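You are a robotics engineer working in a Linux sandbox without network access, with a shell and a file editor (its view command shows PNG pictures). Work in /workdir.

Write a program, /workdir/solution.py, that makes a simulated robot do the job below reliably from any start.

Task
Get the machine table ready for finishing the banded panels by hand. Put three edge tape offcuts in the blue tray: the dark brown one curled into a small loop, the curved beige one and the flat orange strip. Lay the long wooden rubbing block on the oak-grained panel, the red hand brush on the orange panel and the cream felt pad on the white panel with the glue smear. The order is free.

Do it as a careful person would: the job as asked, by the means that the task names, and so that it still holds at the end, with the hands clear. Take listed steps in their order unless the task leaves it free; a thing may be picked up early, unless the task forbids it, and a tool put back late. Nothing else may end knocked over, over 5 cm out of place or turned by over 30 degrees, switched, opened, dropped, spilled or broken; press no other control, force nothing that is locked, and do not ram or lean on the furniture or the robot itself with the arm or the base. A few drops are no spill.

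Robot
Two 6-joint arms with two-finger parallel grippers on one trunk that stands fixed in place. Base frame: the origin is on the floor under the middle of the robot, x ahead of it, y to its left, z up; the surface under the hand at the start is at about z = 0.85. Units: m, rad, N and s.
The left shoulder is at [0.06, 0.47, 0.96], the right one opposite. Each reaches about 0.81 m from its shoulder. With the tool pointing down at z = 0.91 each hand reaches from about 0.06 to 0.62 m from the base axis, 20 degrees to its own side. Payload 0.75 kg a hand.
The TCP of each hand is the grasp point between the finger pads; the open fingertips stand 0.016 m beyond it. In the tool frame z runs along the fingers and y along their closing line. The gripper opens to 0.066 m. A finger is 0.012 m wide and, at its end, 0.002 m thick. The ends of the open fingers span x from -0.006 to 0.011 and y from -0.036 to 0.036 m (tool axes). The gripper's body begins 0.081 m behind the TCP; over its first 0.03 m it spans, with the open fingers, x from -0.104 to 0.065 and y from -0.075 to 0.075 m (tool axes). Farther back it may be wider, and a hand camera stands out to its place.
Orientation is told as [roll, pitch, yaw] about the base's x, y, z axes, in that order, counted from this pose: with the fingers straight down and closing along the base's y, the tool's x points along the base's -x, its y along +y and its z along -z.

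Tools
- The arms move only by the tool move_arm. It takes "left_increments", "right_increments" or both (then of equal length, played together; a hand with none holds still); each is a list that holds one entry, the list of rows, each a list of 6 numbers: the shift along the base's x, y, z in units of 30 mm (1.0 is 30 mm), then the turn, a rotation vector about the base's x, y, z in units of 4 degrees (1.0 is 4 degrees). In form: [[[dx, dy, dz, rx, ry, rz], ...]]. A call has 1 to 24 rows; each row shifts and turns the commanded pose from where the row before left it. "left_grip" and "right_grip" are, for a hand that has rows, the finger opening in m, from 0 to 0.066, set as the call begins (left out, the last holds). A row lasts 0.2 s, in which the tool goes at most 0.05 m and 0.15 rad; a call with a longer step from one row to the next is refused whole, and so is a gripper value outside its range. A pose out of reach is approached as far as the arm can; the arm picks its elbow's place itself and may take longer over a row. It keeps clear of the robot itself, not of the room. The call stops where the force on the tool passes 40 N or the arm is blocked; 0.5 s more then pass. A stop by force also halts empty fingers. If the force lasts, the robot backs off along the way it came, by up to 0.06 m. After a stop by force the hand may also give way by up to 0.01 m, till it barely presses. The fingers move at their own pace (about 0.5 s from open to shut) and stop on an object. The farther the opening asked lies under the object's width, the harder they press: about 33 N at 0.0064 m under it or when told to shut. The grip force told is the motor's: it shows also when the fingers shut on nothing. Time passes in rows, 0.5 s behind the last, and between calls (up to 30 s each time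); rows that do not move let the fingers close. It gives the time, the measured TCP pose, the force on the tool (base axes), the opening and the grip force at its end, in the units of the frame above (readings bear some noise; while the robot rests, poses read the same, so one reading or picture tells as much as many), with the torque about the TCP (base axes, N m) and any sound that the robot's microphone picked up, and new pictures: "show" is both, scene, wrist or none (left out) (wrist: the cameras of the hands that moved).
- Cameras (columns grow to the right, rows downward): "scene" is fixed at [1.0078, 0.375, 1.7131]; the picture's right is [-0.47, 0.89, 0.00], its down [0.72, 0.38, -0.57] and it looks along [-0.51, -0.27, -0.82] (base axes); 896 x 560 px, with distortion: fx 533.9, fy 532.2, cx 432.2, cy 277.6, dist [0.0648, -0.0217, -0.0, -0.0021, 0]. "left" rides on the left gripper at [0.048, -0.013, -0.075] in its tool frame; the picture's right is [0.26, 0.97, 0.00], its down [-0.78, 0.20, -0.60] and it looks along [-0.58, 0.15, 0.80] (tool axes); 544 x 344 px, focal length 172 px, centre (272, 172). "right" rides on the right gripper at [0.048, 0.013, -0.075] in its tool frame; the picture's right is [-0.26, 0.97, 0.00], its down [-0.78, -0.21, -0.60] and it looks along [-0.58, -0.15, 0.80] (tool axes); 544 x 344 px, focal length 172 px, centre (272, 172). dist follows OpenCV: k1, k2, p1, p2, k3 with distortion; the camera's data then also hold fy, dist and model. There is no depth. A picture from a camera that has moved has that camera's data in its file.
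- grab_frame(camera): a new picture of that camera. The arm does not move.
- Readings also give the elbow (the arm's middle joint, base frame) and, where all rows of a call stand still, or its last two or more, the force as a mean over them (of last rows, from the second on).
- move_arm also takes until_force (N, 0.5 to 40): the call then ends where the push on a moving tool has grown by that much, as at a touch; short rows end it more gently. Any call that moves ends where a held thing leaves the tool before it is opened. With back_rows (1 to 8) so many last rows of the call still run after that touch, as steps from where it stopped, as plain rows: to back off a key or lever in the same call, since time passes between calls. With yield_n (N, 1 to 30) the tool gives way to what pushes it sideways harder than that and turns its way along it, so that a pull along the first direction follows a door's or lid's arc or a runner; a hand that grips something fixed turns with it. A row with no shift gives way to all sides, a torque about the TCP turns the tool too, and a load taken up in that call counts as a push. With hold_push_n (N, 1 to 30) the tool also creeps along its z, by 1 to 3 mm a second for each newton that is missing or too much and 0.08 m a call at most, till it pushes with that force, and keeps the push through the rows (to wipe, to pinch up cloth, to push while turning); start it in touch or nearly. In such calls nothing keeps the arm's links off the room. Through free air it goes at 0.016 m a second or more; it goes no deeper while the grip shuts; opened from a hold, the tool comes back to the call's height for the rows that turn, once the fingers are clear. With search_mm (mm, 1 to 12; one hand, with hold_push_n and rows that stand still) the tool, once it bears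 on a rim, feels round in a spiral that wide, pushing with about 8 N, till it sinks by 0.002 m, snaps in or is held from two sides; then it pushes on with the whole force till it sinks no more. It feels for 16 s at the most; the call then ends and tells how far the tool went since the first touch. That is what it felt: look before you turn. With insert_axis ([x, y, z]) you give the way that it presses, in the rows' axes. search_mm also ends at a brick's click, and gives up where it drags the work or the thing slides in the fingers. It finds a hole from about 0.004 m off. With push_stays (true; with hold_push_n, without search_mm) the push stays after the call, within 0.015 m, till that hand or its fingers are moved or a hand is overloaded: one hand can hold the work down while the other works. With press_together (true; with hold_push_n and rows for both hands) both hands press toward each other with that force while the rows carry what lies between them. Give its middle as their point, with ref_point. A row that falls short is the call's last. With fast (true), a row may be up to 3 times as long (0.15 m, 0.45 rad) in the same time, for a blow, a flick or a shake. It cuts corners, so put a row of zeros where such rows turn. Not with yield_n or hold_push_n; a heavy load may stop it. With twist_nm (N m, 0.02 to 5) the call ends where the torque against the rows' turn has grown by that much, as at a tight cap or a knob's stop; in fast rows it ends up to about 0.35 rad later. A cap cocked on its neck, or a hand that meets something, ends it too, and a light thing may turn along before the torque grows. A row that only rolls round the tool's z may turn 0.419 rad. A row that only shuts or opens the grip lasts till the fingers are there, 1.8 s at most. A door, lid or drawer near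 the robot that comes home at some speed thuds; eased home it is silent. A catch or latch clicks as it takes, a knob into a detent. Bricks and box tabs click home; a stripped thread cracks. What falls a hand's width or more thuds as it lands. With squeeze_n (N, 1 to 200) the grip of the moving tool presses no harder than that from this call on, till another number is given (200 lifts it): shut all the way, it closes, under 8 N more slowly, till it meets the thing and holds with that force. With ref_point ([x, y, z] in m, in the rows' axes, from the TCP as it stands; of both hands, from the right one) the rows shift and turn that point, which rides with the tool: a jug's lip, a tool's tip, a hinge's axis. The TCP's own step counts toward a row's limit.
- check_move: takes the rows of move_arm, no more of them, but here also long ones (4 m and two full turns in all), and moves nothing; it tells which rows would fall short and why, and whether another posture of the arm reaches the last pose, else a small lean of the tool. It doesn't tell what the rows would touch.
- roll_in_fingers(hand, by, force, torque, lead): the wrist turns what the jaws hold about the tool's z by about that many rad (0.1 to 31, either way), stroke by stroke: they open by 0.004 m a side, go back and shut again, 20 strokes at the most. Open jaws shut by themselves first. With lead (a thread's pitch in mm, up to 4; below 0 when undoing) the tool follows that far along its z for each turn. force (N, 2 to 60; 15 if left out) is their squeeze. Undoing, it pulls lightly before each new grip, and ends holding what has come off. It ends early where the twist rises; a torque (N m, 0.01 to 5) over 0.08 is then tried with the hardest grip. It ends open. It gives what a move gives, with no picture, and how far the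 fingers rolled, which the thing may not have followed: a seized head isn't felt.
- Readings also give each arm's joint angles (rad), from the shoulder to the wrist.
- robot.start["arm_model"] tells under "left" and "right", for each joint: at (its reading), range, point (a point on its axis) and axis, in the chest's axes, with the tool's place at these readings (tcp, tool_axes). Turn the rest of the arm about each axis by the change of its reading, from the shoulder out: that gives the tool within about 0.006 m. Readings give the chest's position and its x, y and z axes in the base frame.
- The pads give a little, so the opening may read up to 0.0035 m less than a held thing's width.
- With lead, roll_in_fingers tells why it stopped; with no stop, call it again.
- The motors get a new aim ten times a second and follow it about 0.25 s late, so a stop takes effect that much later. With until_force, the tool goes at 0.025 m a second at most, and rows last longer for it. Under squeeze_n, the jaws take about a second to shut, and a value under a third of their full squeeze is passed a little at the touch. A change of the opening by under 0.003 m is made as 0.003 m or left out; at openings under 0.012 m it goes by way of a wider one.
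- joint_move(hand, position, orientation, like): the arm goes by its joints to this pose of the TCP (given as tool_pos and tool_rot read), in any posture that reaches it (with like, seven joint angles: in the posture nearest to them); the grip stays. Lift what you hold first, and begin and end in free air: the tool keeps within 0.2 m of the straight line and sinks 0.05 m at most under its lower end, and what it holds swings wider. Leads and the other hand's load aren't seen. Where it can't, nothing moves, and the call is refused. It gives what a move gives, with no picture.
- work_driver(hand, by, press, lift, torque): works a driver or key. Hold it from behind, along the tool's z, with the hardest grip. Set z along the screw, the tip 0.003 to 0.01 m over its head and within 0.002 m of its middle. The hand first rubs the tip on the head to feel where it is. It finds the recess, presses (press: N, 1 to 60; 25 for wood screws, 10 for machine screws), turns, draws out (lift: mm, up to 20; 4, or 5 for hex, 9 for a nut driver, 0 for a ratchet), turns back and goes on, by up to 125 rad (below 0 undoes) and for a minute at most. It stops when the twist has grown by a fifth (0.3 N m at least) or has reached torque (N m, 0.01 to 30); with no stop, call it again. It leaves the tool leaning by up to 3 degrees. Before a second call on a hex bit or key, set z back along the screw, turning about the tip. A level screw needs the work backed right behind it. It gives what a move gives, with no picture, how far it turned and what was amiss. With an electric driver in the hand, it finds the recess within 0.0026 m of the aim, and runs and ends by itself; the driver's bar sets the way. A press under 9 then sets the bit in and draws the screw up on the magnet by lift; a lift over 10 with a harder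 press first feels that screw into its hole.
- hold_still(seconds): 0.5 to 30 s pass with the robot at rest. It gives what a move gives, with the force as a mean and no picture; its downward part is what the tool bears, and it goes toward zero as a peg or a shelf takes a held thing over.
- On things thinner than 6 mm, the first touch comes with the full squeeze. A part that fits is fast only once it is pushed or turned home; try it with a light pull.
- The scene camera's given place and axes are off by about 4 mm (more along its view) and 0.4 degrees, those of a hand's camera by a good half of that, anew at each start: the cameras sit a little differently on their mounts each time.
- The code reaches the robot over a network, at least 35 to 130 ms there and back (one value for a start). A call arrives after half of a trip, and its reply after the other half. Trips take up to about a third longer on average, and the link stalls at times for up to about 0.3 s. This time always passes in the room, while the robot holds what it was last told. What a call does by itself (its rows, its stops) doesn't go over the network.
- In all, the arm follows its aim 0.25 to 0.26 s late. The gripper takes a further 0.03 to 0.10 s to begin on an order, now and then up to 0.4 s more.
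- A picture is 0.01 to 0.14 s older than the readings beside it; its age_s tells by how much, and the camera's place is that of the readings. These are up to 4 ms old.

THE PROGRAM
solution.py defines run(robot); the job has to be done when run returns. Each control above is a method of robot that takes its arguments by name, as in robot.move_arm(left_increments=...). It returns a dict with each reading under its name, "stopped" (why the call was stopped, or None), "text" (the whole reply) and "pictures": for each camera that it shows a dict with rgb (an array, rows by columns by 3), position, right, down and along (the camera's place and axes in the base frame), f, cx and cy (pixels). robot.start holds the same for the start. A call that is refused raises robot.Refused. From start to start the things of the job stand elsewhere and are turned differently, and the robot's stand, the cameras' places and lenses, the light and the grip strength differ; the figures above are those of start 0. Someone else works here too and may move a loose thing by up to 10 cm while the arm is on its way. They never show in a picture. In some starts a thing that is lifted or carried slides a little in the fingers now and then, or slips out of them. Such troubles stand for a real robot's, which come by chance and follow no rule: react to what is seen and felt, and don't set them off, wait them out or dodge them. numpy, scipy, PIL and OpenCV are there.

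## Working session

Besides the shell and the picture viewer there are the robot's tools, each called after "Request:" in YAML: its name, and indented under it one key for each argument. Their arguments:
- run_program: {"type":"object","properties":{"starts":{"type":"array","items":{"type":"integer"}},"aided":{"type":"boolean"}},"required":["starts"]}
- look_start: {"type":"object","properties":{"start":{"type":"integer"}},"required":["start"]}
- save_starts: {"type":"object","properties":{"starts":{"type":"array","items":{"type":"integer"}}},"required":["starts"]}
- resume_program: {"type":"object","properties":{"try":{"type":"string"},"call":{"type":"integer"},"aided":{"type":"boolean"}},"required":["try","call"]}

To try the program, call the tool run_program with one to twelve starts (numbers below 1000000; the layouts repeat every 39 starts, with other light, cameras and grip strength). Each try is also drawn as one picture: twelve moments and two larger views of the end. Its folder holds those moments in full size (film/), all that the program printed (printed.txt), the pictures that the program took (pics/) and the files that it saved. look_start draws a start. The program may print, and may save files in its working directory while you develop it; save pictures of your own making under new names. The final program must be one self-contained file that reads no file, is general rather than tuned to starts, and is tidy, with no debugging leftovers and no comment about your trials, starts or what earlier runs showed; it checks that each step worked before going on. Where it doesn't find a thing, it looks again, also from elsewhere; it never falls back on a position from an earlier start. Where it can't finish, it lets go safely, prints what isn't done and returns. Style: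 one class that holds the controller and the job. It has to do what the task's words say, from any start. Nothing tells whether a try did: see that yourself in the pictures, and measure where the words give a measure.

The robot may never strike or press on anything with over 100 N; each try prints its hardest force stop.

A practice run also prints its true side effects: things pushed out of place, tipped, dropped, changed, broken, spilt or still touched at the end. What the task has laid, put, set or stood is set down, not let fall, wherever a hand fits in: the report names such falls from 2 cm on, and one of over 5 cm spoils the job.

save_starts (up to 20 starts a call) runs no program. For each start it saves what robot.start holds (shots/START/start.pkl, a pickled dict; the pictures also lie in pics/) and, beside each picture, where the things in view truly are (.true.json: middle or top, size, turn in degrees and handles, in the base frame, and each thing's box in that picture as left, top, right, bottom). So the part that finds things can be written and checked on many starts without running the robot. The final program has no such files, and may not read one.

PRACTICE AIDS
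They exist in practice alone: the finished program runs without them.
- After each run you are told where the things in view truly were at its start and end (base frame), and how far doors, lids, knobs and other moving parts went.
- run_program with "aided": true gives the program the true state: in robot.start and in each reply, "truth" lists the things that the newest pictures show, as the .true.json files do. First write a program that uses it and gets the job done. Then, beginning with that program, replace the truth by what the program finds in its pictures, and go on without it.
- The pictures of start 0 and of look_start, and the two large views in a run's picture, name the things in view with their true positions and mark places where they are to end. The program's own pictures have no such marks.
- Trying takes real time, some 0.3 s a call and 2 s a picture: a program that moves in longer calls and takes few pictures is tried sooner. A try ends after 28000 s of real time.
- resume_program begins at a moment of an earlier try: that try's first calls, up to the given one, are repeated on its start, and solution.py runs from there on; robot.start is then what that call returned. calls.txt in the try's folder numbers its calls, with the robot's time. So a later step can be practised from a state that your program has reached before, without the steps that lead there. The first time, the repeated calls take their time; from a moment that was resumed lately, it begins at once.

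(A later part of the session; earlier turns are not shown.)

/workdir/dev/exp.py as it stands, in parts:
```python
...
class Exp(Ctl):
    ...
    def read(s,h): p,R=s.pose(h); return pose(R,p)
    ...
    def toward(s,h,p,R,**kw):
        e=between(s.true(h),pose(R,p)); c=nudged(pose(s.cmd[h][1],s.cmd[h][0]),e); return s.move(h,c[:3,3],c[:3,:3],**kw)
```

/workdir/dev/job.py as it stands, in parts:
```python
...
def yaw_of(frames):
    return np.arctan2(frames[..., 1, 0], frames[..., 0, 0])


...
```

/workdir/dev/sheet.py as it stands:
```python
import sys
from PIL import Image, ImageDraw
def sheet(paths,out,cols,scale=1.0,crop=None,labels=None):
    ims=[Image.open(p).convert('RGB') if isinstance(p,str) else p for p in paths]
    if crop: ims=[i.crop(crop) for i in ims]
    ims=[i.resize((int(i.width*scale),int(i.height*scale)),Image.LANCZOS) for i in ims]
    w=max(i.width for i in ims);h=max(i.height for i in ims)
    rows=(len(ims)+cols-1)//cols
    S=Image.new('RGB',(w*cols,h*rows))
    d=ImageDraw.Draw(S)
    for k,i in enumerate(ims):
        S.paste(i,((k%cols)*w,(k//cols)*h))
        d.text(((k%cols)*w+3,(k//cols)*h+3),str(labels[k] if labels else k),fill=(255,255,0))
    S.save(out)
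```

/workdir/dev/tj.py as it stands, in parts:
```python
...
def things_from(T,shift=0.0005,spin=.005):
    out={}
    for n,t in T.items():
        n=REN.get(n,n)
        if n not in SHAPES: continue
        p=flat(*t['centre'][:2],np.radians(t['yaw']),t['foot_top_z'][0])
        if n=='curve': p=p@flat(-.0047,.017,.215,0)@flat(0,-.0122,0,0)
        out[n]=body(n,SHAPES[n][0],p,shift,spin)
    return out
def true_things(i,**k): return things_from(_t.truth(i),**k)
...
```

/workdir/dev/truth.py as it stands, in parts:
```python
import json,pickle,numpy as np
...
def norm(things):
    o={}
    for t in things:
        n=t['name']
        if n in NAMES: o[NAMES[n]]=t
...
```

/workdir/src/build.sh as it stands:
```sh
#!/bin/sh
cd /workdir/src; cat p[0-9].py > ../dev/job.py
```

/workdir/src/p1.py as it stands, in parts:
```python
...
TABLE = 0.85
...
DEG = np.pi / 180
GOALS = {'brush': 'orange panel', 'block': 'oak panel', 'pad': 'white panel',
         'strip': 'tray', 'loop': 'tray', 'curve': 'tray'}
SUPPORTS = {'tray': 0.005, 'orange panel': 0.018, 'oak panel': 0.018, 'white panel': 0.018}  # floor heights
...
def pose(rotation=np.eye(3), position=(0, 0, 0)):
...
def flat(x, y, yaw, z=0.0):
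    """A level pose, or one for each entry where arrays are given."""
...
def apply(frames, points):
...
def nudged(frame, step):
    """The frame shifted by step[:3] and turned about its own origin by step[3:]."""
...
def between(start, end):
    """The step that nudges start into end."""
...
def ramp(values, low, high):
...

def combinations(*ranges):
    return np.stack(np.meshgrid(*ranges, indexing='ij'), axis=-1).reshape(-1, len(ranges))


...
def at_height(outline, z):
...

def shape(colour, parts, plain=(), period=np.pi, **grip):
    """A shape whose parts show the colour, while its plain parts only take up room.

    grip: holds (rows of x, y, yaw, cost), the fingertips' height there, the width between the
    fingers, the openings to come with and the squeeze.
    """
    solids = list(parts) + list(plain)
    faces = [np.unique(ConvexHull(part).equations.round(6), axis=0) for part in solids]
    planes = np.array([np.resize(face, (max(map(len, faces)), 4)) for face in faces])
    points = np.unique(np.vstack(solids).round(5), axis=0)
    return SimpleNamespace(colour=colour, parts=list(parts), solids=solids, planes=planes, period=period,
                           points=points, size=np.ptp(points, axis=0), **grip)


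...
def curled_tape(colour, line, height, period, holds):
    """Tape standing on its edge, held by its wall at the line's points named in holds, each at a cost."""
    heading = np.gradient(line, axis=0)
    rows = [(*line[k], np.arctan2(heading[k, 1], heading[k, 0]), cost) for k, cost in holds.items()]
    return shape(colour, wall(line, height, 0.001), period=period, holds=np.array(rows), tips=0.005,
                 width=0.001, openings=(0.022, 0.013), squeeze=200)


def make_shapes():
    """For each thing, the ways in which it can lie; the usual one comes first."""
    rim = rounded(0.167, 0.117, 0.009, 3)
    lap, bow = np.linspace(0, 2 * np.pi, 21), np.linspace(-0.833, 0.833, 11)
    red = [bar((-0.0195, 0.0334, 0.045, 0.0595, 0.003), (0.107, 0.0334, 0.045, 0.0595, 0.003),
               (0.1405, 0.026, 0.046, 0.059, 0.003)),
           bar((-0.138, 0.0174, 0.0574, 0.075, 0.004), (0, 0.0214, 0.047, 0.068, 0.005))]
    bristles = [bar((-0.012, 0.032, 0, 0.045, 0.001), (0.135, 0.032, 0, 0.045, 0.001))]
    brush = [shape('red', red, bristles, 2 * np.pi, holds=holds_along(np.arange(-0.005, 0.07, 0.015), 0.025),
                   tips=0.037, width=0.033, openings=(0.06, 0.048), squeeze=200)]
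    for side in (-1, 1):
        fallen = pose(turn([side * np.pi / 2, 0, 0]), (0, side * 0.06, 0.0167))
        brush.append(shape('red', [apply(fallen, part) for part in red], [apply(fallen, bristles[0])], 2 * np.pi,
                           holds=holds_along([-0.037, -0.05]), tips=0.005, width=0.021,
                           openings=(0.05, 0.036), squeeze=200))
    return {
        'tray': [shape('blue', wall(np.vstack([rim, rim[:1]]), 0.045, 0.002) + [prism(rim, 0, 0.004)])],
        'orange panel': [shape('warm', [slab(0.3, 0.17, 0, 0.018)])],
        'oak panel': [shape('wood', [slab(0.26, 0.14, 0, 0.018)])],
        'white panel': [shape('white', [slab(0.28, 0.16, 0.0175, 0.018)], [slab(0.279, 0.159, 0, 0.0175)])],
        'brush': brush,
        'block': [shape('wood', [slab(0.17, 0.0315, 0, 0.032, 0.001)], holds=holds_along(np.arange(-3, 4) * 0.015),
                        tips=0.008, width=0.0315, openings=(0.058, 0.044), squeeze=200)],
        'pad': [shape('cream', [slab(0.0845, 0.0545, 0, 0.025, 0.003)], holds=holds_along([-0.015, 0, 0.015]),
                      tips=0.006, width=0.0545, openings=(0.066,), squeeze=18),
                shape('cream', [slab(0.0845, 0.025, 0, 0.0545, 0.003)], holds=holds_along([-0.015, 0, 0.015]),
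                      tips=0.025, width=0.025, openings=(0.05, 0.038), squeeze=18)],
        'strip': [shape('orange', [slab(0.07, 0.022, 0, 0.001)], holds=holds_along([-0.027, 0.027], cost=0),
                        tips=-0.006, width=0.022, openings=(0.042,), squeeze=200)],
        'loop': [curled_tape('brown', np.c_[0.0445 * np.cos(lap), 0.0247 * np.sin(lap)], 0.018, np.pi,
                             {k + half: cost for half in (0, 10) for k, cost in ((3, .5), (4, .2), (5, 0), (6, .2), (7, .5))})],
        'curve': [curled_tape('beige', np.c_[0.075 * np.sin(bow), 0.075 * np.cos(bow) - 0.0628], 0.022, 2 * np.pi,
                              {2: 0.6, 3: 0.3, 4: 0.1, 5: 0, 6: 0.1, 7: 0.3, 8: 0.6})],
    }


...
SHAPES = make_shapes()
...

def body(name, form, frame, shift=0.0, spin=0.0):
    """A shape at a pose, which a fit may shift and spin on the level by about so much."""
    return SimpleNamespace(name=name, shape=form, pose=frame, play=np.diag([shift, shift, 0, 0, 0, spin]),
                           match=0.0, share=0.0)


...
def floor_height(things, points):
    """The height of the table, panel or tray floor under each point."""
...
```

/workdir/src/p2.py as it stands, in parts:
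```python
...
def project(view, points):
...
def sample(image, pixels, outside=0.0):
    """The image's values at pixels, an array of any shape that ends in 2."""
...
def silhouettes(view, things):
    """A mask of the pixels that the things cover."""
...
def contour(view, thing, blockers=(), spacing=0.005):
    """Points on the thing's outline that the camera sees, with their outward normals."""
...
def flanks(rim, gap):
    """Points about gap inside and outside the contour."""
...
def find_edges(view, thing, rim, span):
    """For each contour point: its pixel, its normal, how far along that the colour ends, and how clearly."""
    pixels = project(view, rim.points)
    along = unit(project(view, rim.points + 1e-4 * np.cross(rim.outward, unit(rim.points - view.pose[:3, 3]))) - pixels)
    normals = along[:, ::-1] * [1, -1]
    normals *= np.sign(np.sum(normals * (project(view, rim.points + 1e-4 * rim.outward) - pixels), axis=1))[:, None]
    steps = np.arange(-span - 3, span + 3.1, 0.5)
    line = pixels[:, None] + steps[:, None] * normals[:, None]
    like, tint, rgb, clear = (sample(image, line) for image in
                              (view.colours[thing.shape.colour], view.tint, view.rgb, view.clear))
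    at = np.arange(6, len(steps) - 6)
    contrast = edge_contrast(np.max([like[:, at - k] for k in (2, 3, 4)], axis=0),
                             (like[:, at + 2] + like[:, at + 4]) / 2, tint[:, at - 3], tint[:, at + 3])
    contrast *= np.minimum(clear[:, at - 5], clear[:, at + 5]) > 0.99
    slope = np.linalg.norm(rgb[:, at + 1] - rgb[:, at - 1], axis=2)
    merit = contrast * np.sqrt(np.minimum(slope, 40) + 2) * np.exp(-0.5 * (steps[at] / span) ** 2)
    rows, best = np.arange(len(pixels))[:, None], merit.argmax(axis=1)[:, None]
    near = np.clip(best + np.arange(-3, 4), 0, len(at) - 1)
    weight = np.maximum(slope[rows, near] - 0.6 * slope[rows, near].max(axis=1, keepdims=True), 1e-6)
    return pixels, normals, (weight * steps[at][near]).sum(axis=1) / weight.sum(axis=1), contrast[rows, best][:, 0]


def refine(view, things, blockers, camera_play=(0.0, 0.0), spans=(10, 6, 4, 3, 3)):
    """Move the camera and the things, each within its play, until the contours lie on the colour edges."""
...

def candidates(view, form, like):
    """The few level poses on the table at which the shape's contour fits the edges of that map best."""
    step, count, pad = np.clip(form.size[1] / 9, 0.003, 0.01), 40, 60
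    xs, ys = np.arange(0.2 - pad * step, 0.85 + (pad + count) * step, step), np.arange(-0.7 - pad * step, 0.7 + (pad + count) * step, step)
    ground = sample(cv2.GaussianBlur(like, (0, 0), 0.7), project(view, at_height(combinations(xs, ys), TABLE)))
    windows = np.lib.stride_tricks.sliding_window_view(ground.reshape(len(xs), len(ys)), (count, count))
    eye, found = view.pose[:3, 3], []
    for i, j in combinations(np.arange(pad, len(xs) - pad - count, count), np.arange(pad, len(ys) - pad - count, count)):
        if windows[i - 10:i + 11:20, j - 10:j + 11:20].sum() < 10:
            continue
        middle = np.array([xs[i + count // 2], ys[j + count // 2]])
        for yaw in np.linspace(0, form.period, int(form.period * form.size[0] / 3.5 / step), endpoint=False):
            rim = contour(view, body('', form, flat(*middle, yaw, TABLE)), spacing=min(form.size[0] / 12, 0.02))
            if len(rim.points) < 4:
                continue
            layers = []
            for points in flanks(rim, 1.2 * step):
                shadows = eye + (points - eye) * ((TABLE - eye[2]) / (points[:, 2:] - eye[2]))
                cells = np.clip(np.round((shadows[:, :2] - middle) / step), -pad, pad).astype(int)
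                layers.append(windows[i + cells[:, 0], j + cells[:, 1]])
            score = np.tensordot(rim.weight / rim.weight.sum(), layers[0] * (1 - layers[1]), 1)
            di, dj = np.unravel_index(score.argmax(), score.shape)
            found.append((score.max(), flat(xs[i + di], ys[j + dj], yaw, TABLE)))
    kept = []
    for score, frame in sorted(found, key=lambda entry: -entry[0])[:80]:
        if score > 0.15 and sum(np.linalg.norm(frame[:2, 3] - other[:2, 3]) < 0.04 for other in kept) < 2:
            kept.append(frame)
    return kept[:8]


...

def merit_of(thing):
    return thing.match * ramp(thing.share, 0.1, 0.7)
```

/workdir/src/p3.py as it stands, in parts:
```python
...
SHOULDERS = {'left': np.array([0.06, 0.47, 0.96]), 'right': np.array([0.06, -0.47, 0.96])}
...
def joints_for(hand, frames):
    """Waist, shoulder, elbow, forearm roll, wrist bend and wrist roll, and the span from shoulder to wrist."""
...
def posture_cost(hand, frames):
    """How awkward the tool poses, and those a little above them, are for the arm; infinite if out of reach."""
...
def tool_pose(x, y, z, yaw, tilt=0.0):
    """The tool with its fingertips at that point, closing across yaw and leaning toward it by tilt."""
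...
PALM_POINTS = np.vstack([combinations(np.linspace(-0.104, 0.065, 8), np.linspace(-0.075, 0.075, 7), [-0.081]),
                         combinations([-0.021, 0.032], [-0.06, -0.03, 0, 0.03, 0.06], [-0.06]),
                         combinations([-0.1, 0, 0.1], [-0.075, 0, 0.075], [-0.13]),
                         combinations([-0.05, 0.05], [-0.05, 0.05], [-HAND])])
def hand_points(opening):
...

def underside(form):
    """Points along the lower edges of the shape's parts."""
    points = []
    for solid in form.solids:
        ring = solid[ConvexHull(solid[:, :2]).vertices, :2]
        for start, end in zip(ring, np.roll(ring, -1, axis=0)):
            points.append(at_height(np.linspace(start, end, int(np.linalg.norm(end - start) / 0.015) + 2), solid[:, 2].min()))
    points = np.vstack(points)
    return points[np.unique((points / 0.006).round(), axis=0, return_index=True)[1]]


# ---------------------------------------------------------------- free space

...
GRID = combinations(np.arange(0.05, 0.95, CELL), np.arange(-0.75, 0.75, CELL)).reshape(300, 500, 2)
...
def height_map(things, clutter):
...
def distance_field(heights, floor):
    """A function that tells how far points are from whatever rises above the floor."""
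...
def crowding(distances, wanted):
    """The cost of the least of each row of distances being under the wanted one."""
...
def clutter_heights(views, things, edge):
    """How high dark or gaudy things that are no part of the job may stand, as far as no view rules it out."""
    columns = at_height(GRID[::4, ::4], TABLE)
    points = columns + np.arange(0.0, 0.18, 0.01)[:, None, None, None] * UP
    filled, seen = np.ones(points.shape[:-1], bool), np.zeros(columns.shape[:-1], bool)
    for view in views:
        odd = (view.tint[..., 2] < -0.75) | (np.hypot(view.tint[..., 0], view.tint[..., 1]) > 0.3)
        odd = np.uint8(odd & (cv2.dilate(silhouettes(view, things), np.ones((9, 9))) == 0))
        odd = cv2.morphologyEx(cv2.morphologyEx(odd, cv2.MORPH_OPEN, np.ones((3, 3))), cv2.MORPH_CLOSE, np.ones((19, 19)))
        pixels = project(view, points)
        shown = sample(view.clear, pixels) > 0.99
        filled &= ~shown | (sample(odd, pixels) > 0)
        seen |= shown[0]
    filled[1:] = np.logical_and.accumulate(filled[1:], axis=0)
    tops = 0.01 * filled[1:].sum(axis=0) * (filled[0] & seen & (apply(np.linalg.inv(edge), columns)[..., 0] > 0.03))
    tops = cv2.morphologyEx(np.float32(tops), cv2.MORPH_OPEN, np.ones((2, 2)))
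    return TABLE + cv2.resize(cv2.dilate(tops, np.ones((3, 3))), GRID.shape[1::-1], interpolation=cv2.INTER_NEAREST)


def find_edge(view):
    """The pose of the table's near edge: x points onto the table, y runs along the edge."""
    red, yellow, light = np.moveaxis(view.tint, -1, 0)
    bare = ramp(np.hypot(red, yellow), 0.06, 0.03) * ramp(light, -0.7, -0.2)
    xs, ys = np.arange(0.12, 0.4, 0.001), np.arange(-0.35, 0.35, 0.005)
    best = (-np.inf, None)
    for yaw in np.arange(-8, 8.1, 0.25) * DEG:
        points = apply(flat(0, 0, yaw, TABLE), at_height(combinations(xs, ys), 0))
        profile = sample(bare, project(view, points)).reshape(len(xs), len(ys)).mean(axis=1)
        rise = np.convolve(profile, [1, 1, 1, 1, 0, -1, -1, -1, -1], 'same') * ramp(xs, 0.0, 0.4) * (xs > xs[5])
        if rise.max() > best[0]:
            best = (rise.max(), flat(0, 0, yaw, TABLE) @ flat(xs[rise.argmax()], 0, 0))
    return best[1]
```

View /workdir/view/a.png

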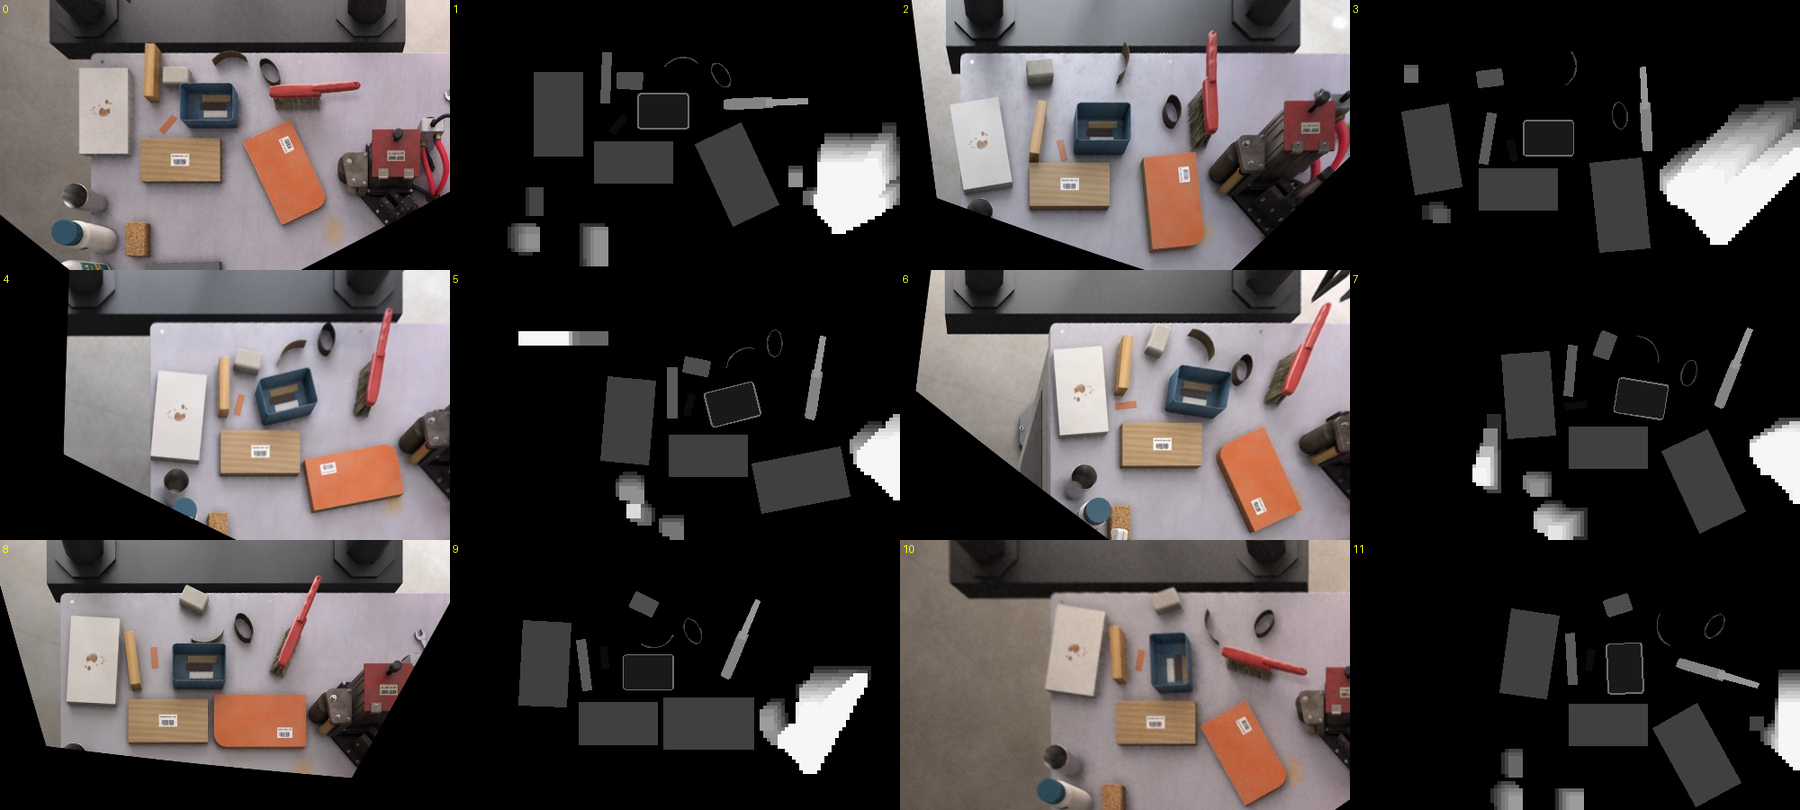

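```bash
cd /workdir/src && python3 - <<'EOF'
s=open('p1.py').read()
s=s.replace("openings=(0.022, 0.013), squeeze=200)","openings=(0.022, 0.013), shut=0.0)")
s=s.replace("openings=(0.06, 0.048), squeeze=200)","openings=(0.06, 0.048), shut=0.0)")
s=s.replace("openings=(0.05, 0.036), squeeze=200)","openings=(0.05, 0.036), shut=0.0)")
s=s.replace("openings=(0.058, 0.044), squeeze=200)","openings=(0.058, 0.044), shut=0.0)")
s=s.replace("openings=(0.066,), squeeze=18)","openings=(0.066,), shut=0.05)")
s=s.replace("openings=(0.05, 0.038), squeeze=18)","openings=(0.05, 0.038), shut=0.02)")
s=s.replace("openings=(0.042,), squeeze=200)","openings=(0.04, 0.034), shut=0.0195)")
s=s.replace("fingers, the openings to come with and the squeeze.","fingers, the openings to come with, widest first, and the opening to shut to.")
s=s.replace('''    return SimpleNamespace(colour=colour, parts=list(parts), solids=solids, planes=planes, period=period,
                           points=points, size=np.ptp(points, axis=0), **grip)
''','''    return SimpleNamespace(colour=colour, parts=list(parts), solids=solids, planes=planes, period=period,
                           size=np.ptp(points, axis=0), underside=underside(solids), **grip)
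''')
s=s.replace('''def shape(colour, parts''','''def underside(solids):
    """Points along the lower edges of the solids."""
    points = []
    for solid in solids:
        ring = at_height(solid[ConvexHull(solid[:, :2]).vertices, :2], solid[:, 2].min())
        for start, end in zip(ring, np.roll(ring, -1, axis=0)):
            points.extend(np.linspace(start, end, int(np.linalg.norm(end - start) / 0.015) + 2))
    return np.array(points)[np.unique(np.round(np.array(points) / 0.004), axis=0, return_index=True)[1]]


def shape(colour, parts''')
s=s.replace('''def body(name, form, frame, shift=0.0, spin=0.0):
    """A shape at a pose, which a fit may shift and spin on the level by about so much."""
    return SimpleNamespace(name=name, shape=form, pose=frame, play=np.diag([shift, shift, 0, 0, 0, spin]),
                           match=0.0, share=0.0)
''','''def level_play(shift, spin):
    return np.diag([shift, shift, 0, 0, 0, spin])


def body(name, form, frame):
    """A shape at a pose. A fit may move it by about its play, and tells what share is seen and how well it matches."""
    return SimpleNamespace(name=name, shape=form, pose=frame, play=np.zeros((6, 6)), share=0.0, match=0.0)
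''')
s=s.replace('''def combinations(''','''def line(start, end, stride=0.02, spin=0.08):
    """Poses along the straight way to the end."""
    step = between(start, end)
    count = int(max(np.linalg.norm(step[:3]) / stride, np.linalg.norm(step[3:]) / spin)) + 1
    return [nudged(start, step * (k + 1) / count) for k in range(count)]


def near_to(first, second, shift, spin):
    step = between(first, second)
    return np.linalg.norm(step[:3]) < shift and np.linalg.norm(step[3:]) < spin


def combinations(''')
open('p1.py','w').write(s)

s=open('p2.py').read()
a=s.index('def candidates'); b=s.index('def merit_of')
s=s[:a]+'''def candidates(view, form, like, floor, near):
    """The few level poses at the floor's height where the shape's contour fits the edges of that map best."""
    step, tile, pad = np.clip(form.size[1] / 9, 0.003, 0.01), 40, 60
    xs, ys = (np.arange(low - pad * step, high + (pad + tile) * step, step) for low, high in ((0.2, 0.85), (-0.7, 0.7)))
    ground = sample(cv2.GaussianBlur(like, (0, 0), 0.7), project(view, at_height(combinations(xs, ys), floor)))
    windows = np.lib.stride_tricks.sliding_window_view(ground.reshape(len(xs), len(ys)), (tile, tile))
    eye, found = view.pose[:3, 3], []
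    for i, j in combinations(*(np.arange(pad, len(axis) - pad - tile, tile) for axis in (xs, ys))):
        middle = np.array([xs[i + tile // 2], ys[j + tile // 2]])
        if windows[i - 10:i + 11:20, j - 10:j + 11:20].sum() < 10:
            continue
        if near is not None and abs(middle - near[:2, 3]).max() > 0.15 + tile * step / 2:
            continue
        for yaw in np.linspace(0, form.period, int(form.period * form.size[0] / 3.5 / step), endpoint=False):
            rim = contour(view, body('', form, flat(*middle, yaw, floor)), spacing=min(form.size[0] / 12, 0.02))
            if len(rim.points) < 4:
                continue
            layers = []
            for points in flanks(rim, 1.2 * step):
                shadows = eye + (points - eye) * ((floor - eye[2]) / (points[:, 2:] - eye[2]))
                offsets = np.clip(np.round((shadows[:, :2] - middle) / step), -pad, pad).astype(int)
                layers.append(windows[i + offsets[:, 0], j + offsets[:, 1]])
            score = np.tensordot(rim.weight / rim.weight.sum(), layers[0] * (1 - layers[1]), 1)
            di, dj = np.unravel_index(score.argmax(), score.shape)
            found.append((score.max(), flat(xs[i + di], ys[j + dj], yaw, floor)))
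    kept = []
    for score, frame in sorted(found, key=lambda entry: -entry[0])[:80]:
        if score > 0.15 and sum(np.linalg.norm(frame[:2, 3] - other[:2, 3]) < 0.04 for other in kept) < 2:
            kept.append(frame)
    return kept[:8]


def search(view, name, others, near=None, thorough=False):
    """The best fit of the named thing in the view, anywhere or near a pose; None if there is no good one.

    A thorough search also tries the supports and the other ways in which the thing can lie.
    """
    supports = [other for other in others if thorough and name in GOALS and other.name in SUPPORTS]
    fits = []
    for support in [None] + supports:
        claimed = silhouettes(view, [other for other in others if other is not support])
        unclaimed = view.clear * (1 - cv2.dilate(claimed, np.ones((3, 3))))
        floor, around = (TABLE + SUPPORTS[support.name], support.pose) if support else (TABLE, near)
        for form in SHAPES[name] if thorough else SHAPES[name][:1]:
            for frame in candidates(view, form, view.colours[form.colour] * unclaimed, floor, around):
                thing = body(name, form, frame)
                thing.play = level_play(0.02, 0.3)
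                refine(view, [thing], others, spans=(6, 4, 3, 3))
                lies = name in SUPPORTS or floor_height(others, thing.pose[None, :3, 3]) == floor
                if lies and (near is None or np.linalg.norm(thing.pose[:2, 3] - near[:2, 3]) < 0.16):
                    fits.append(thing)
    return max((thing for thing in fits if merit_of(thing) > 0.62), key=merit_of, default=None)


'''+s[b:]
s=s.replace("    line = pixels[:, None] + steps[:, None] * normals[:, None]","    across = pixels[:, None] + steps[:, None] * normals[:, None]").replace("(sample(image, line) for image in","(sample(image, across) for image in")
open('p2.py','w').write(s)

s=open('p3.py').read()
a=s.index('def underside'); b=s.index('# ---------------------------------------------------------------- free space')
s=s[:a]+s[b:]
s=s.replace("odd = (view.tint[..., 2] < -0.75) | (np.hypot(view.tint[..., 0], view.tint[..., 1]) > 0.3)","red, yellow, light = np.moveaxis(view.tint, -1, 0)\n        odd = (light - 3 * np.maximum(red, 0) < -0.65) | (np.hypot(red, yellow) > 0.3)")
s=s.replace("np.ones((19, 19))","np.ones((25, 25))")
open('p3.py','w').write(s)
EOF
cat > p4.py <<'EOF'
# ---------------------------------------------------------------- choosing grips and places

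def grasps(thing, holds, tips, distance):
    """Ways to take the thing, cheapest first: (cost, hand, the tool's pose in the thing's axes, opening)."""
    form = thing.shape
    rows = [(hold, flip, tilt) for hold in holds for flip in (0, np.pi) for tilt in np.arange(-20, 41, 5) * DEG]
    local = np.array([tool_pose(x, y, tips, yaw + flip, tilt) for (x, y, yaw, _), flip, tilt in rows])
    costs = np.array([hold[3] + 1.5 * tilt ** 2 for hold, _, tilt in rows])
    palms = apply(local, PALM_POINTS)
    outside = (np.einsum('gnk,pfk->gnpf', palms, form.planes[..., :3]) + form.planes[..., 3]).max(axis=3).min(axis=2)
    costs += crowding(np.minimum(outside, palms[..., 2]), 0.02)
    frames = thing.pose @ local
    costs += 0.3 * (1 + frames[:, 0, 0])  # the camera should face the table
    tight = np.array([crowding(distance(apply(frames, hand_points(opening))), 0.012) + 0.3 * k
                      for k, opening in enumerate(form.openings)])
    ways = [(cost, hand, grasp, form.openings[k]) for hand in SHOULDERS
            for cost, grasp, k in zip(costs + tight.min(axis=0) + posture_cost(hand, frames), local, tight.argmin(axis=0))]
    return sorted((way for way in ways if np.isfinite(way[0])), key=lambda way: way[0])


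def spots_on(support, thing, distance, shared):
    """Poses for the thing on the support, with their costs; if shared, it should keep to one side."""
    half = support.shape.size[:2] / 2
    x, y, yaw = combinations(np.linspace(-0.7, 0.7, 19), np.linspace(-0.7, 0.7, 15), np.arange(0, 360, 7.5) * DEG).T
    local = flat(x * half[0], y * half[1], yaw, SUPPORTS[support.name])
    points = apply(local, thing.shape.underside)
    margin = (half - abs(points[..., :2])).min(axis=(1, 2))
    costs = (0.5 if support.name == 'tray' else 2.0) * (x ** 2 + y ** 2) + 3 * ramp(margin, 0.012, -0.015) ** 2
    if shared:
        costs += 40 * (np.minimum(points[..., 1].max(axis=1), -points[..., 1].min(axis=1)) + 0.03)
    inside = margin > (0.004 if support.name == 'tray' else -0.015)
    frames, costs = support.pose @ local[inside], costs[inside]
    return SimpleNamespace(poses=frames, distance=distance,
                           costs=costs + crowding(distance(apply(frames, thing.shape.underside)), 0.007))


def spots_on_table(edge, toward, thing, distance):
    """Free poses on the table, to hand the thing on from; best in front of the point that it is bound for."""
    x, y, yaw = combinations(np.arange(0.06, 0.3, 0.02), np.arange(-0.3, 0.4, 0.02), np.arange(0, 360, 15) * DEG).T
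    frames = edge @ flat(x, y, yaw)
    points = apply(frames, thing.shape.underside)
    overhang = apply(np.linalg.inv(edge), points)[..., 0].min(axis=1) < 0.01
    costs = 12 + 15 * np.hypot(x - 0.1, frames[:, 1, 3] - toward[1]) + 5 * overhang + 2 * crowding(distance(points), 0.02)
    return SimpleNamespace(poses=frames, distance=distance, costs=costs)


def best_spot(hand, tools, opening, spots, start):
    """Of the tool's poses at the spots, coming from start, the best: (cost, index)."""
    turning = abs(joints_for(hand, tools)[0][:, 5] - joints_for(hand, start)[0][5])
    costs = spots.costs + posture_cost(hand, tools) + 0.15 * turning + 0.2 * (1 + tools[:, 0, 0]) \
        + np.linalg.norm(tools[:, :2, 3] - start[:2, 3], axis=1)
    best = np.argsort(costs)[:300]
    costs = costs[best] + crowding(spots.distance(apply(tools[best], hand_points(opening))), 0.01)
    return costs.min(), best[costs.argmin()]


EOF
./build.sh; cd ../dev; cat > u5.py <<'EOF'
from tj import *
import sys,time
from sheet import sheet
def plan(T,n,edge,clutter,holds=None):
    thing=T[n]; others=[t for t in T.values() if t is not thing]; H=height_map(others,clutter); sup=T[GOALS[n]]
    shared=n in('loop','curve') and not any(T[k].pose[2,3]>TABLE+.002 for k in('loop','curve') if k in T)
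    spots=spots_on(sup,thing,distance_field(H,TABLE+SUPPORTS[sup.name]),shared)
    best=(np.inf,)
    for c,h,g,o in grasps(thing,thing.shape.holds if holds is None else holds,thing.shape.tips,distance_field(H,thing.pose[2,3])):
        if c+spots.costs.min()>best[0]: break
        c2,k=best_spot(h,spots.poses@g,thing.shape.openings[-1],spots,thing.pose@g)
        if c+c2<best[0]: best=(c+c2,c,h,g,o,spots.poses[k])
    return best
if __name__=='__main__':
  ims=[]
  for i in map(int,sys.argv[1:]):
    T=true_things(i); t0=time.time(); o=f'{i:2d}'; ex=.275 if i in(15,17,22,34,38) else .225; edge=flat(ex,0,0,TABLE); clutter=np.full(GRID.shape[:2],TABLE,np.float32)
    for n in('brush','block','pad','strip','curve','loop'):
        if n not in T: continue
        holds=None
        if n=='strip': T[n].pose=flat(ex+.013,T[n].pose[1,3],0,TABLE); holds=T[n].shape.holds[:1]
        b=plan(T,n,edge,clutter,holds)
        if not np.isfinite(b[0]): o+=f' {n}:NONE'; continue
        tilt=np.arctan2(-b[3][2,0],-b[3][2,2])/DEG
        o+=f' {n[:3]}:{b[2][0]} {b[1]:.1f}+{b[0]-b[1]:.1f} t{tilt:3.0f}'+('n' if b[4]<T[n].shape.openings[0] else ' ')
        T[n].pose=b[5]
    print(o,f'{time.time()-t0:.0f}s',flush=True)
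    ims.append(Image.fromarray(np.uint8(np.clip((height_map(T.values(),clutter)-TABLE)/.1,0,1)**.7*255)[40:260,60:440]))
  sheet(ims,f'../view/p{sys.argv[1]}.png',5,1,labels=sys.argv[1:])
EOF
sed -i 's/out\[n\]=body(n,SHAPES\[n\]\[0\],p,shift,spin)/out[n]=body(n,SHAPES[n][0],p); out[n].play=level_play(shift,spin)/' tj.py
export OMP_NUM_THREADS=1 OPENBLAS_NUM_THREADS=1; (python3 u5.py $(seq 0 19) > /tmp/a.txt 2>&1 &  python3 u5.py $(seq 20 38) > /tmp/b.txt 2>&1; wait); cat /tmp/a.txt /tmp/b.txt
```

```text
 0 bru:l 0.6+0.5 t 25  blo:r 0.8+0.7 t 15  pad:r 0.3+0.3 t -0  str:r 0.0+0.2 t -0  cur:r 0.4+0.9 t 10  loo:l 0.3+0.5 t-20  3s
 1 brush:NONE blo:r 0.6+1.0 t 30  pad:r 0.1+0.5 t -0  str:r 0.0+0.3 t -0  cur:r 0.1+1.0 t 10  loo:l 0.8+0.7 t 30  3s
 2 brush:NONE blo:r 2.0+0.9 t 40  pad:r 0.3+0.5 t -0  str:r 1.0+0.9 t 30  cur:l 0.8+1.2 t 35  loo:l 0.8+0.3 t 20  4s
 3 bru:l 0.4+0.4 t 15  blo:r 0.8+1.1 t 35  pad:r 0.0+0.3 t -0  str:l 0.0+0.3 t  5  cur:l 0.0+1.0 t -0  loo:l 0.1+0.6 t  5  3s
 4 bru:l 1.0+1.1 t 30  blo:r 1.0+1.0 t 30  pad:r 0.0+0.3 t -0  str:r 0.2+0.5 t 20  cur:l 0.2+0.9 t-15  loo:l 0.4+0.7 t 25  3s
 5 bru:l 2.1+3.1 t 35  blo:r 1.2+0.8 t 30  pad:r 0.3+0.4 t -0  str:r 0.0+0.4 t  5  cur:r 0.1+1.0 t-10  loo:l 1.1+2.7 t 40  4s
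 6 bru:l 1.8+0.7 t 40  blo:r 0.9+1.0 t 30  pad:r 0.0+0.4 t -0  str:r 0.1+0.4 t 10  cur:r 0.2+1.0 t 15  loo:r 0.5+0.6 t 25  3s
 7 bru:l 0.7+0.6 t 30  blo:r 1.2+0.9 t-20n pad:r 0.0+0.2 t -0  str:l 1.1+0.3 t 20  cur:l 0.1+0.9 t -5  loo:l 0.4+0.4 t-10  2s
 8 bru:l 0.9+1.6 t-20  blo:r 1.0+1.1 t 30  pad:r 0.7+0.5 t 15  str:r 0.2+0.5 t 20  cur:l 0.2+1.2 t 20  loo:l 0.4+0.6 t 20  3s
 9 brush:NONE blo:r 1.5+1.1 t 35  pad:r 0.0+0.4 t -0  str:r 0.0+0.4 t  5  cur:r 0.0+1.2 t -5  loo:l 0.8+1.1 t 30  3s
10 bru:l 1.1+1.3 t 35  blo:r 1.2+1.2 t 30  pad:r 0.0+0.5 t -0  str:r 0.0+0.3 t -0  cur:r 0.1+0.8 t -0  loo:r 0.4+0.4 t 25  3s
11 bru:l 1.8+1.8 t 40  blo:r 1.1+1.1 t 35  pad:r 0.1+0.4 t -0  str:r 0.9+0.9 t 25  cur:l 0.3+1.0 t-15  loo:l 0.5+0.4 t 20  3s
12 bru:l 0.6+0.9 t 25  blo:r 0.8+1.0 t 30  pad:r 0.0+0.3 t -0  str:r 0.1+0.4 t 15  cur:l 0.1+1.2 t 15  loo:l 0.1+0.7 t 15  3s
13 brush:NONE blo:l 1.2+1.2 t 35  pad:r 0.5+0.4 t 25  str:l 0.0+0.3 t -0  cur:l 0.1+0.9 t -0  loo:l 0.0+0.5 t -0  2s
14 bru:l 2.2+0.7 t 35  blo:l 1.0+1.0 t 35  pad:l 1.5+1.2 t 40  str:l 0.0+0.4 t -5  cur:l 0.1+0.9 t -0  loo:l 0.0+0.6 t -0  3s
15 bru:l 1.4+0.7 t 35  blo:r 0.8+0.9 t 30  pad:r 0.2+0.3 t -0  str:r 0.0+0.3 t  5  cur:r 0.2+0.9 t-15  loo:l 0.4+0.9 t 25  3s
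16 brush:NONE blo:r 1.6+1.0 t 35  pad:r 0.0+0.4 t -0  str:r 1.1+1.3 t 30  cur:r 0.8+1.6 t 35  loo:r 1.1+0.6 t 25  4s
17 bru:l 1.8+0.7 t 40  blo:r 1.5+0.8 t 35  pad:r 0.3+0.4 t -0  str:r 0.1+0.4 t 10  cur:r 0.2+1.0 t-15  loo:l 0.8+1.1 t 35  3s
18 bru:l 0.3+0.5 t 10  blo:r 0.2+0.8 t 20  pad:r 0.1+0.3 t 15  str:r 0.0+0.3 t -0  cur:l 0.7+1.1 t -0  loo:l 0.0+0.8 t  5  2s
19 bru:l 0.4+0.5 t 20  blo:r 0.2+0.7 t 20  pad:r 0.0+0.3 t -0  str:r 0.0+0.3 t -0  cur:l 0.3+0.7 t -5  loo:l 0.4+0.4 t  5  3s
20 bru:l 1.1+0.8 t 30  blo:r 1.0+1.0 t 30  pad:r 0.2+0.5 t -0  str:r 0.0+0.3 t  5  cur:r 0.2+0.8 t 10  loo:r 0.5+0.4 t 25  3s
21 brush:NONE blo:r 0.9+1.1 t-20  pad:r 0.0+0.3 t -0  str:r 0.0+0.4 t  5  cur:r 0.2+0.9 t 10  loo:l 0.5+0.6 t 30  3s
22 bru:l 1.8+0.8 t 40  blo:r 1.0+1.0 t 30  pad:r 0.0+0.3 t -0  str:r 0.2+0.5 t 20  cur:l 0.9+0.9 t 30  loo:l 0.5+0.5 t 10  4s
23 bru:l 0.9+3.6 t-20  blo:r 0.9+0.9 t 35  pad:r 0.2+0.4 t -0  str:r 0.0+0.3 t -0  cur:r 1.2+1.0 t -5n loo:r 0.2+0.4 t 20  2s
24 bru:l 1.7+0.8 t 35  blo:r 0.4+0.8 t 25  pad:r 0.2+0.3 t -0  str:r 0.0+0.2 t -0  cur:r 0.2+0.9 t-10  loo:l 0.1+0.5 t 15  3s
25 bru:l 1.6+1.8 t 35  blo:r 1.7+0.8 t 35  pad:r 0.0+0.3 t -0  str:r 0.0+0.3 t -0  cur:r 0.2+0.8 t  5  loo:r 1.1+0.5 t 30  3s
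26 bru:l 1.7+0.5 t 35  blo:r 1.5+0.8 t 35  pad:r 0.2+0.5 t -0  str:r 1.0+0.9 t 30  cur:l 0.3+0.8 t -0  loo:l 0.3+0.5 t -5  3s
27 bru:l 1.9+1.7 t 40  blo:r 0.7+0.8 t 30  pad:r 6.3+0.5 t 15  str:r 0.0+0.3 t -0  cur:r 0.1+1.2 t -0  loo:l 1.0+1.8 t 35  3s
28 bru:l 0.9+0.5 t 35  blo:r 0.6+0.7 t 25n pad:r 0.0+0.3 t -0  str:r 0.0+0.2 t -0  cur:r 0.0+1.1 t -0  loo:l 0.2+0.8 t-15  3s
29 brush:NONE blo:r 1.7+1.4 t 40  pad:r 0.0+0.3 t -0  str:r 0.2+0.5 t 20  cur:r 0.5+1.2 t 20  loo:l 1.2+1.9 t 40  4s
30 bru:l 0.9+3.4 t-20  blo:r 1.5+0.7 t-15n pad:r 0.1+0.5 t -0  str:r 0.0+0.3 t -0  cur:r 0.1+0.9 t -5  loo:l 0.2+0.7 t-20  3s
31 bru:l 3.8+3.7 t 25  blo:r 1.2+0.8 t 30  pad:r 0.4+0.4 t -0  str:r 0.0+0.4 t  5  cur:r 0.1+1.1 t 10  loo:r 1.1+0.5 t 25  3s
32 bru:l 2.2+0.8 t 35  blo:r 1.6+1.0 t 35  pad:r 0.0+0.4 t -0  str:r 0.0+0.4 t  5  cur:r 0.1+1.1 t-10  loo:r 0.8+0.3 t 25  3s
33 bru:l 2.1+0.7 t 35  blo:r 0.8+1.1 t 30  pad:r 0.0+0.3 t -0  str:r 0.1+0.5 t 15  cur:l 0.4+1.2 t-20  loo:l 0.4+0.4 t 20  3s
34 bru:l 0.7+0.6 t 30  blo:r 0.5+1.1 t 30  pad:r 0.3+0.4 t -0  str:r 0.1+0.3 t 15  cur:l 0.3+0.8 t 10  loo:l 0.3+0.7 t 15  3s
35 bru:l 3.3+4.2 t 40  blo:r 1.0+0.9 t 30  pad:r 0.0+0.3 t -0  str:r 0.9+0.9 t 25  cur:l 0.1+0.9 t -5  loo:l 0.5+0.4 t 15  3s
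36 bru:l 1.4+0.5 t 35  blo:l 1.2+1.1 t 35  pad:r 1.0+0.5 t 35  str:l 0.0+0.3 t -0  cur:l 0.0+0.6 t -0  loo:l 0.1+0.6 t -0  3s
37 bru:l 1.8+1.1 t 40  blo:r 1.5+1.1 t 35  pad:r 0.3+0.4 t  5  str:r 0.2+0.5 t 20  cur:r 0.5+1.4 t-20  loo:l 0.5+1.0 t 30  4s
38 bru:l 0.5+0.6 t 15  blo:r 1.5+1.0 t 35  pad:r 0.1+0.3 t -0  str:r 1.0+0.8 t 30  cur:l 0.3+1.1 t-20  loo:l 0.6+0.9 t 25  4s
```

```bash
cd /workdir/dev; python3 - <<'EOF'
from tj import *
for i in range(39):
    T=true_things(i); o=T['orange panel'].pose; d=o[:2,3]-SHOULDERS['left'][:2]; a=(yaw_of(o)-np.arctan2(d[1],d[0])+np.pi/2)%np.pi-np.pi/2
    b=T['brush'].pose; e=b[:2,3]-SHOULDERS['left'][:2]; c=(yaw_of(b)-np.arctan2(e[1],e[0])+np.pi)%(2*np.pi)-np.pi
    if i in(1,2,9,13,16,21,29,5,23,30,31,35,27): print(i,'orange L %.3f R %.3f off-radial %.0f'%(np.linalg.norm(d),np.linalg.norm(o[:2,3]-SHOULDERS['right'][:2]),a/DEG),' brush L %.3f %.0f'%(np.linalg.norm(e),c/DEG))
EOF
```

```text
1 orange L 0.722 R 0.916 off-radial 60  brush L 0.342 -9
2 orange L 0.764 R 1.004 off-radial 84  brush L 0.392 -89
5 orange L 0.746 R 0.914 off-radial 31  brush L 0.424 37
9 orange L 0.768 R 0.918 off-radial -88  brush L 0.513 137
13 orange L 0.691 R 1.124 off-radial -75  brush L 0.346 -9
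16 orange L 0.749 R 0.897 off-radial -59  brush L 0.466 -51
21 orange L 0.759 R 0.964 off-radial 28  brush L 0.473 -54
23 orange L 0.700 R 0.835 off-radial -59  brush L 0.403 15
27 orange L 0.770 R 0.921 off-radial -9  brush L 0.516 130
29 orange L 0.757 R 0.971 off-radial 69  brush L 0.448 -78
30 orange L 0.710 R 0.904 off-radial 48  brush L 0.314 16
31 orange L 0.747 R 0.886 off-radial 27  brush L 0.417 -21
35 orange L 0.728 R 0.982 off-radial -68  brush L 0.351 21
```

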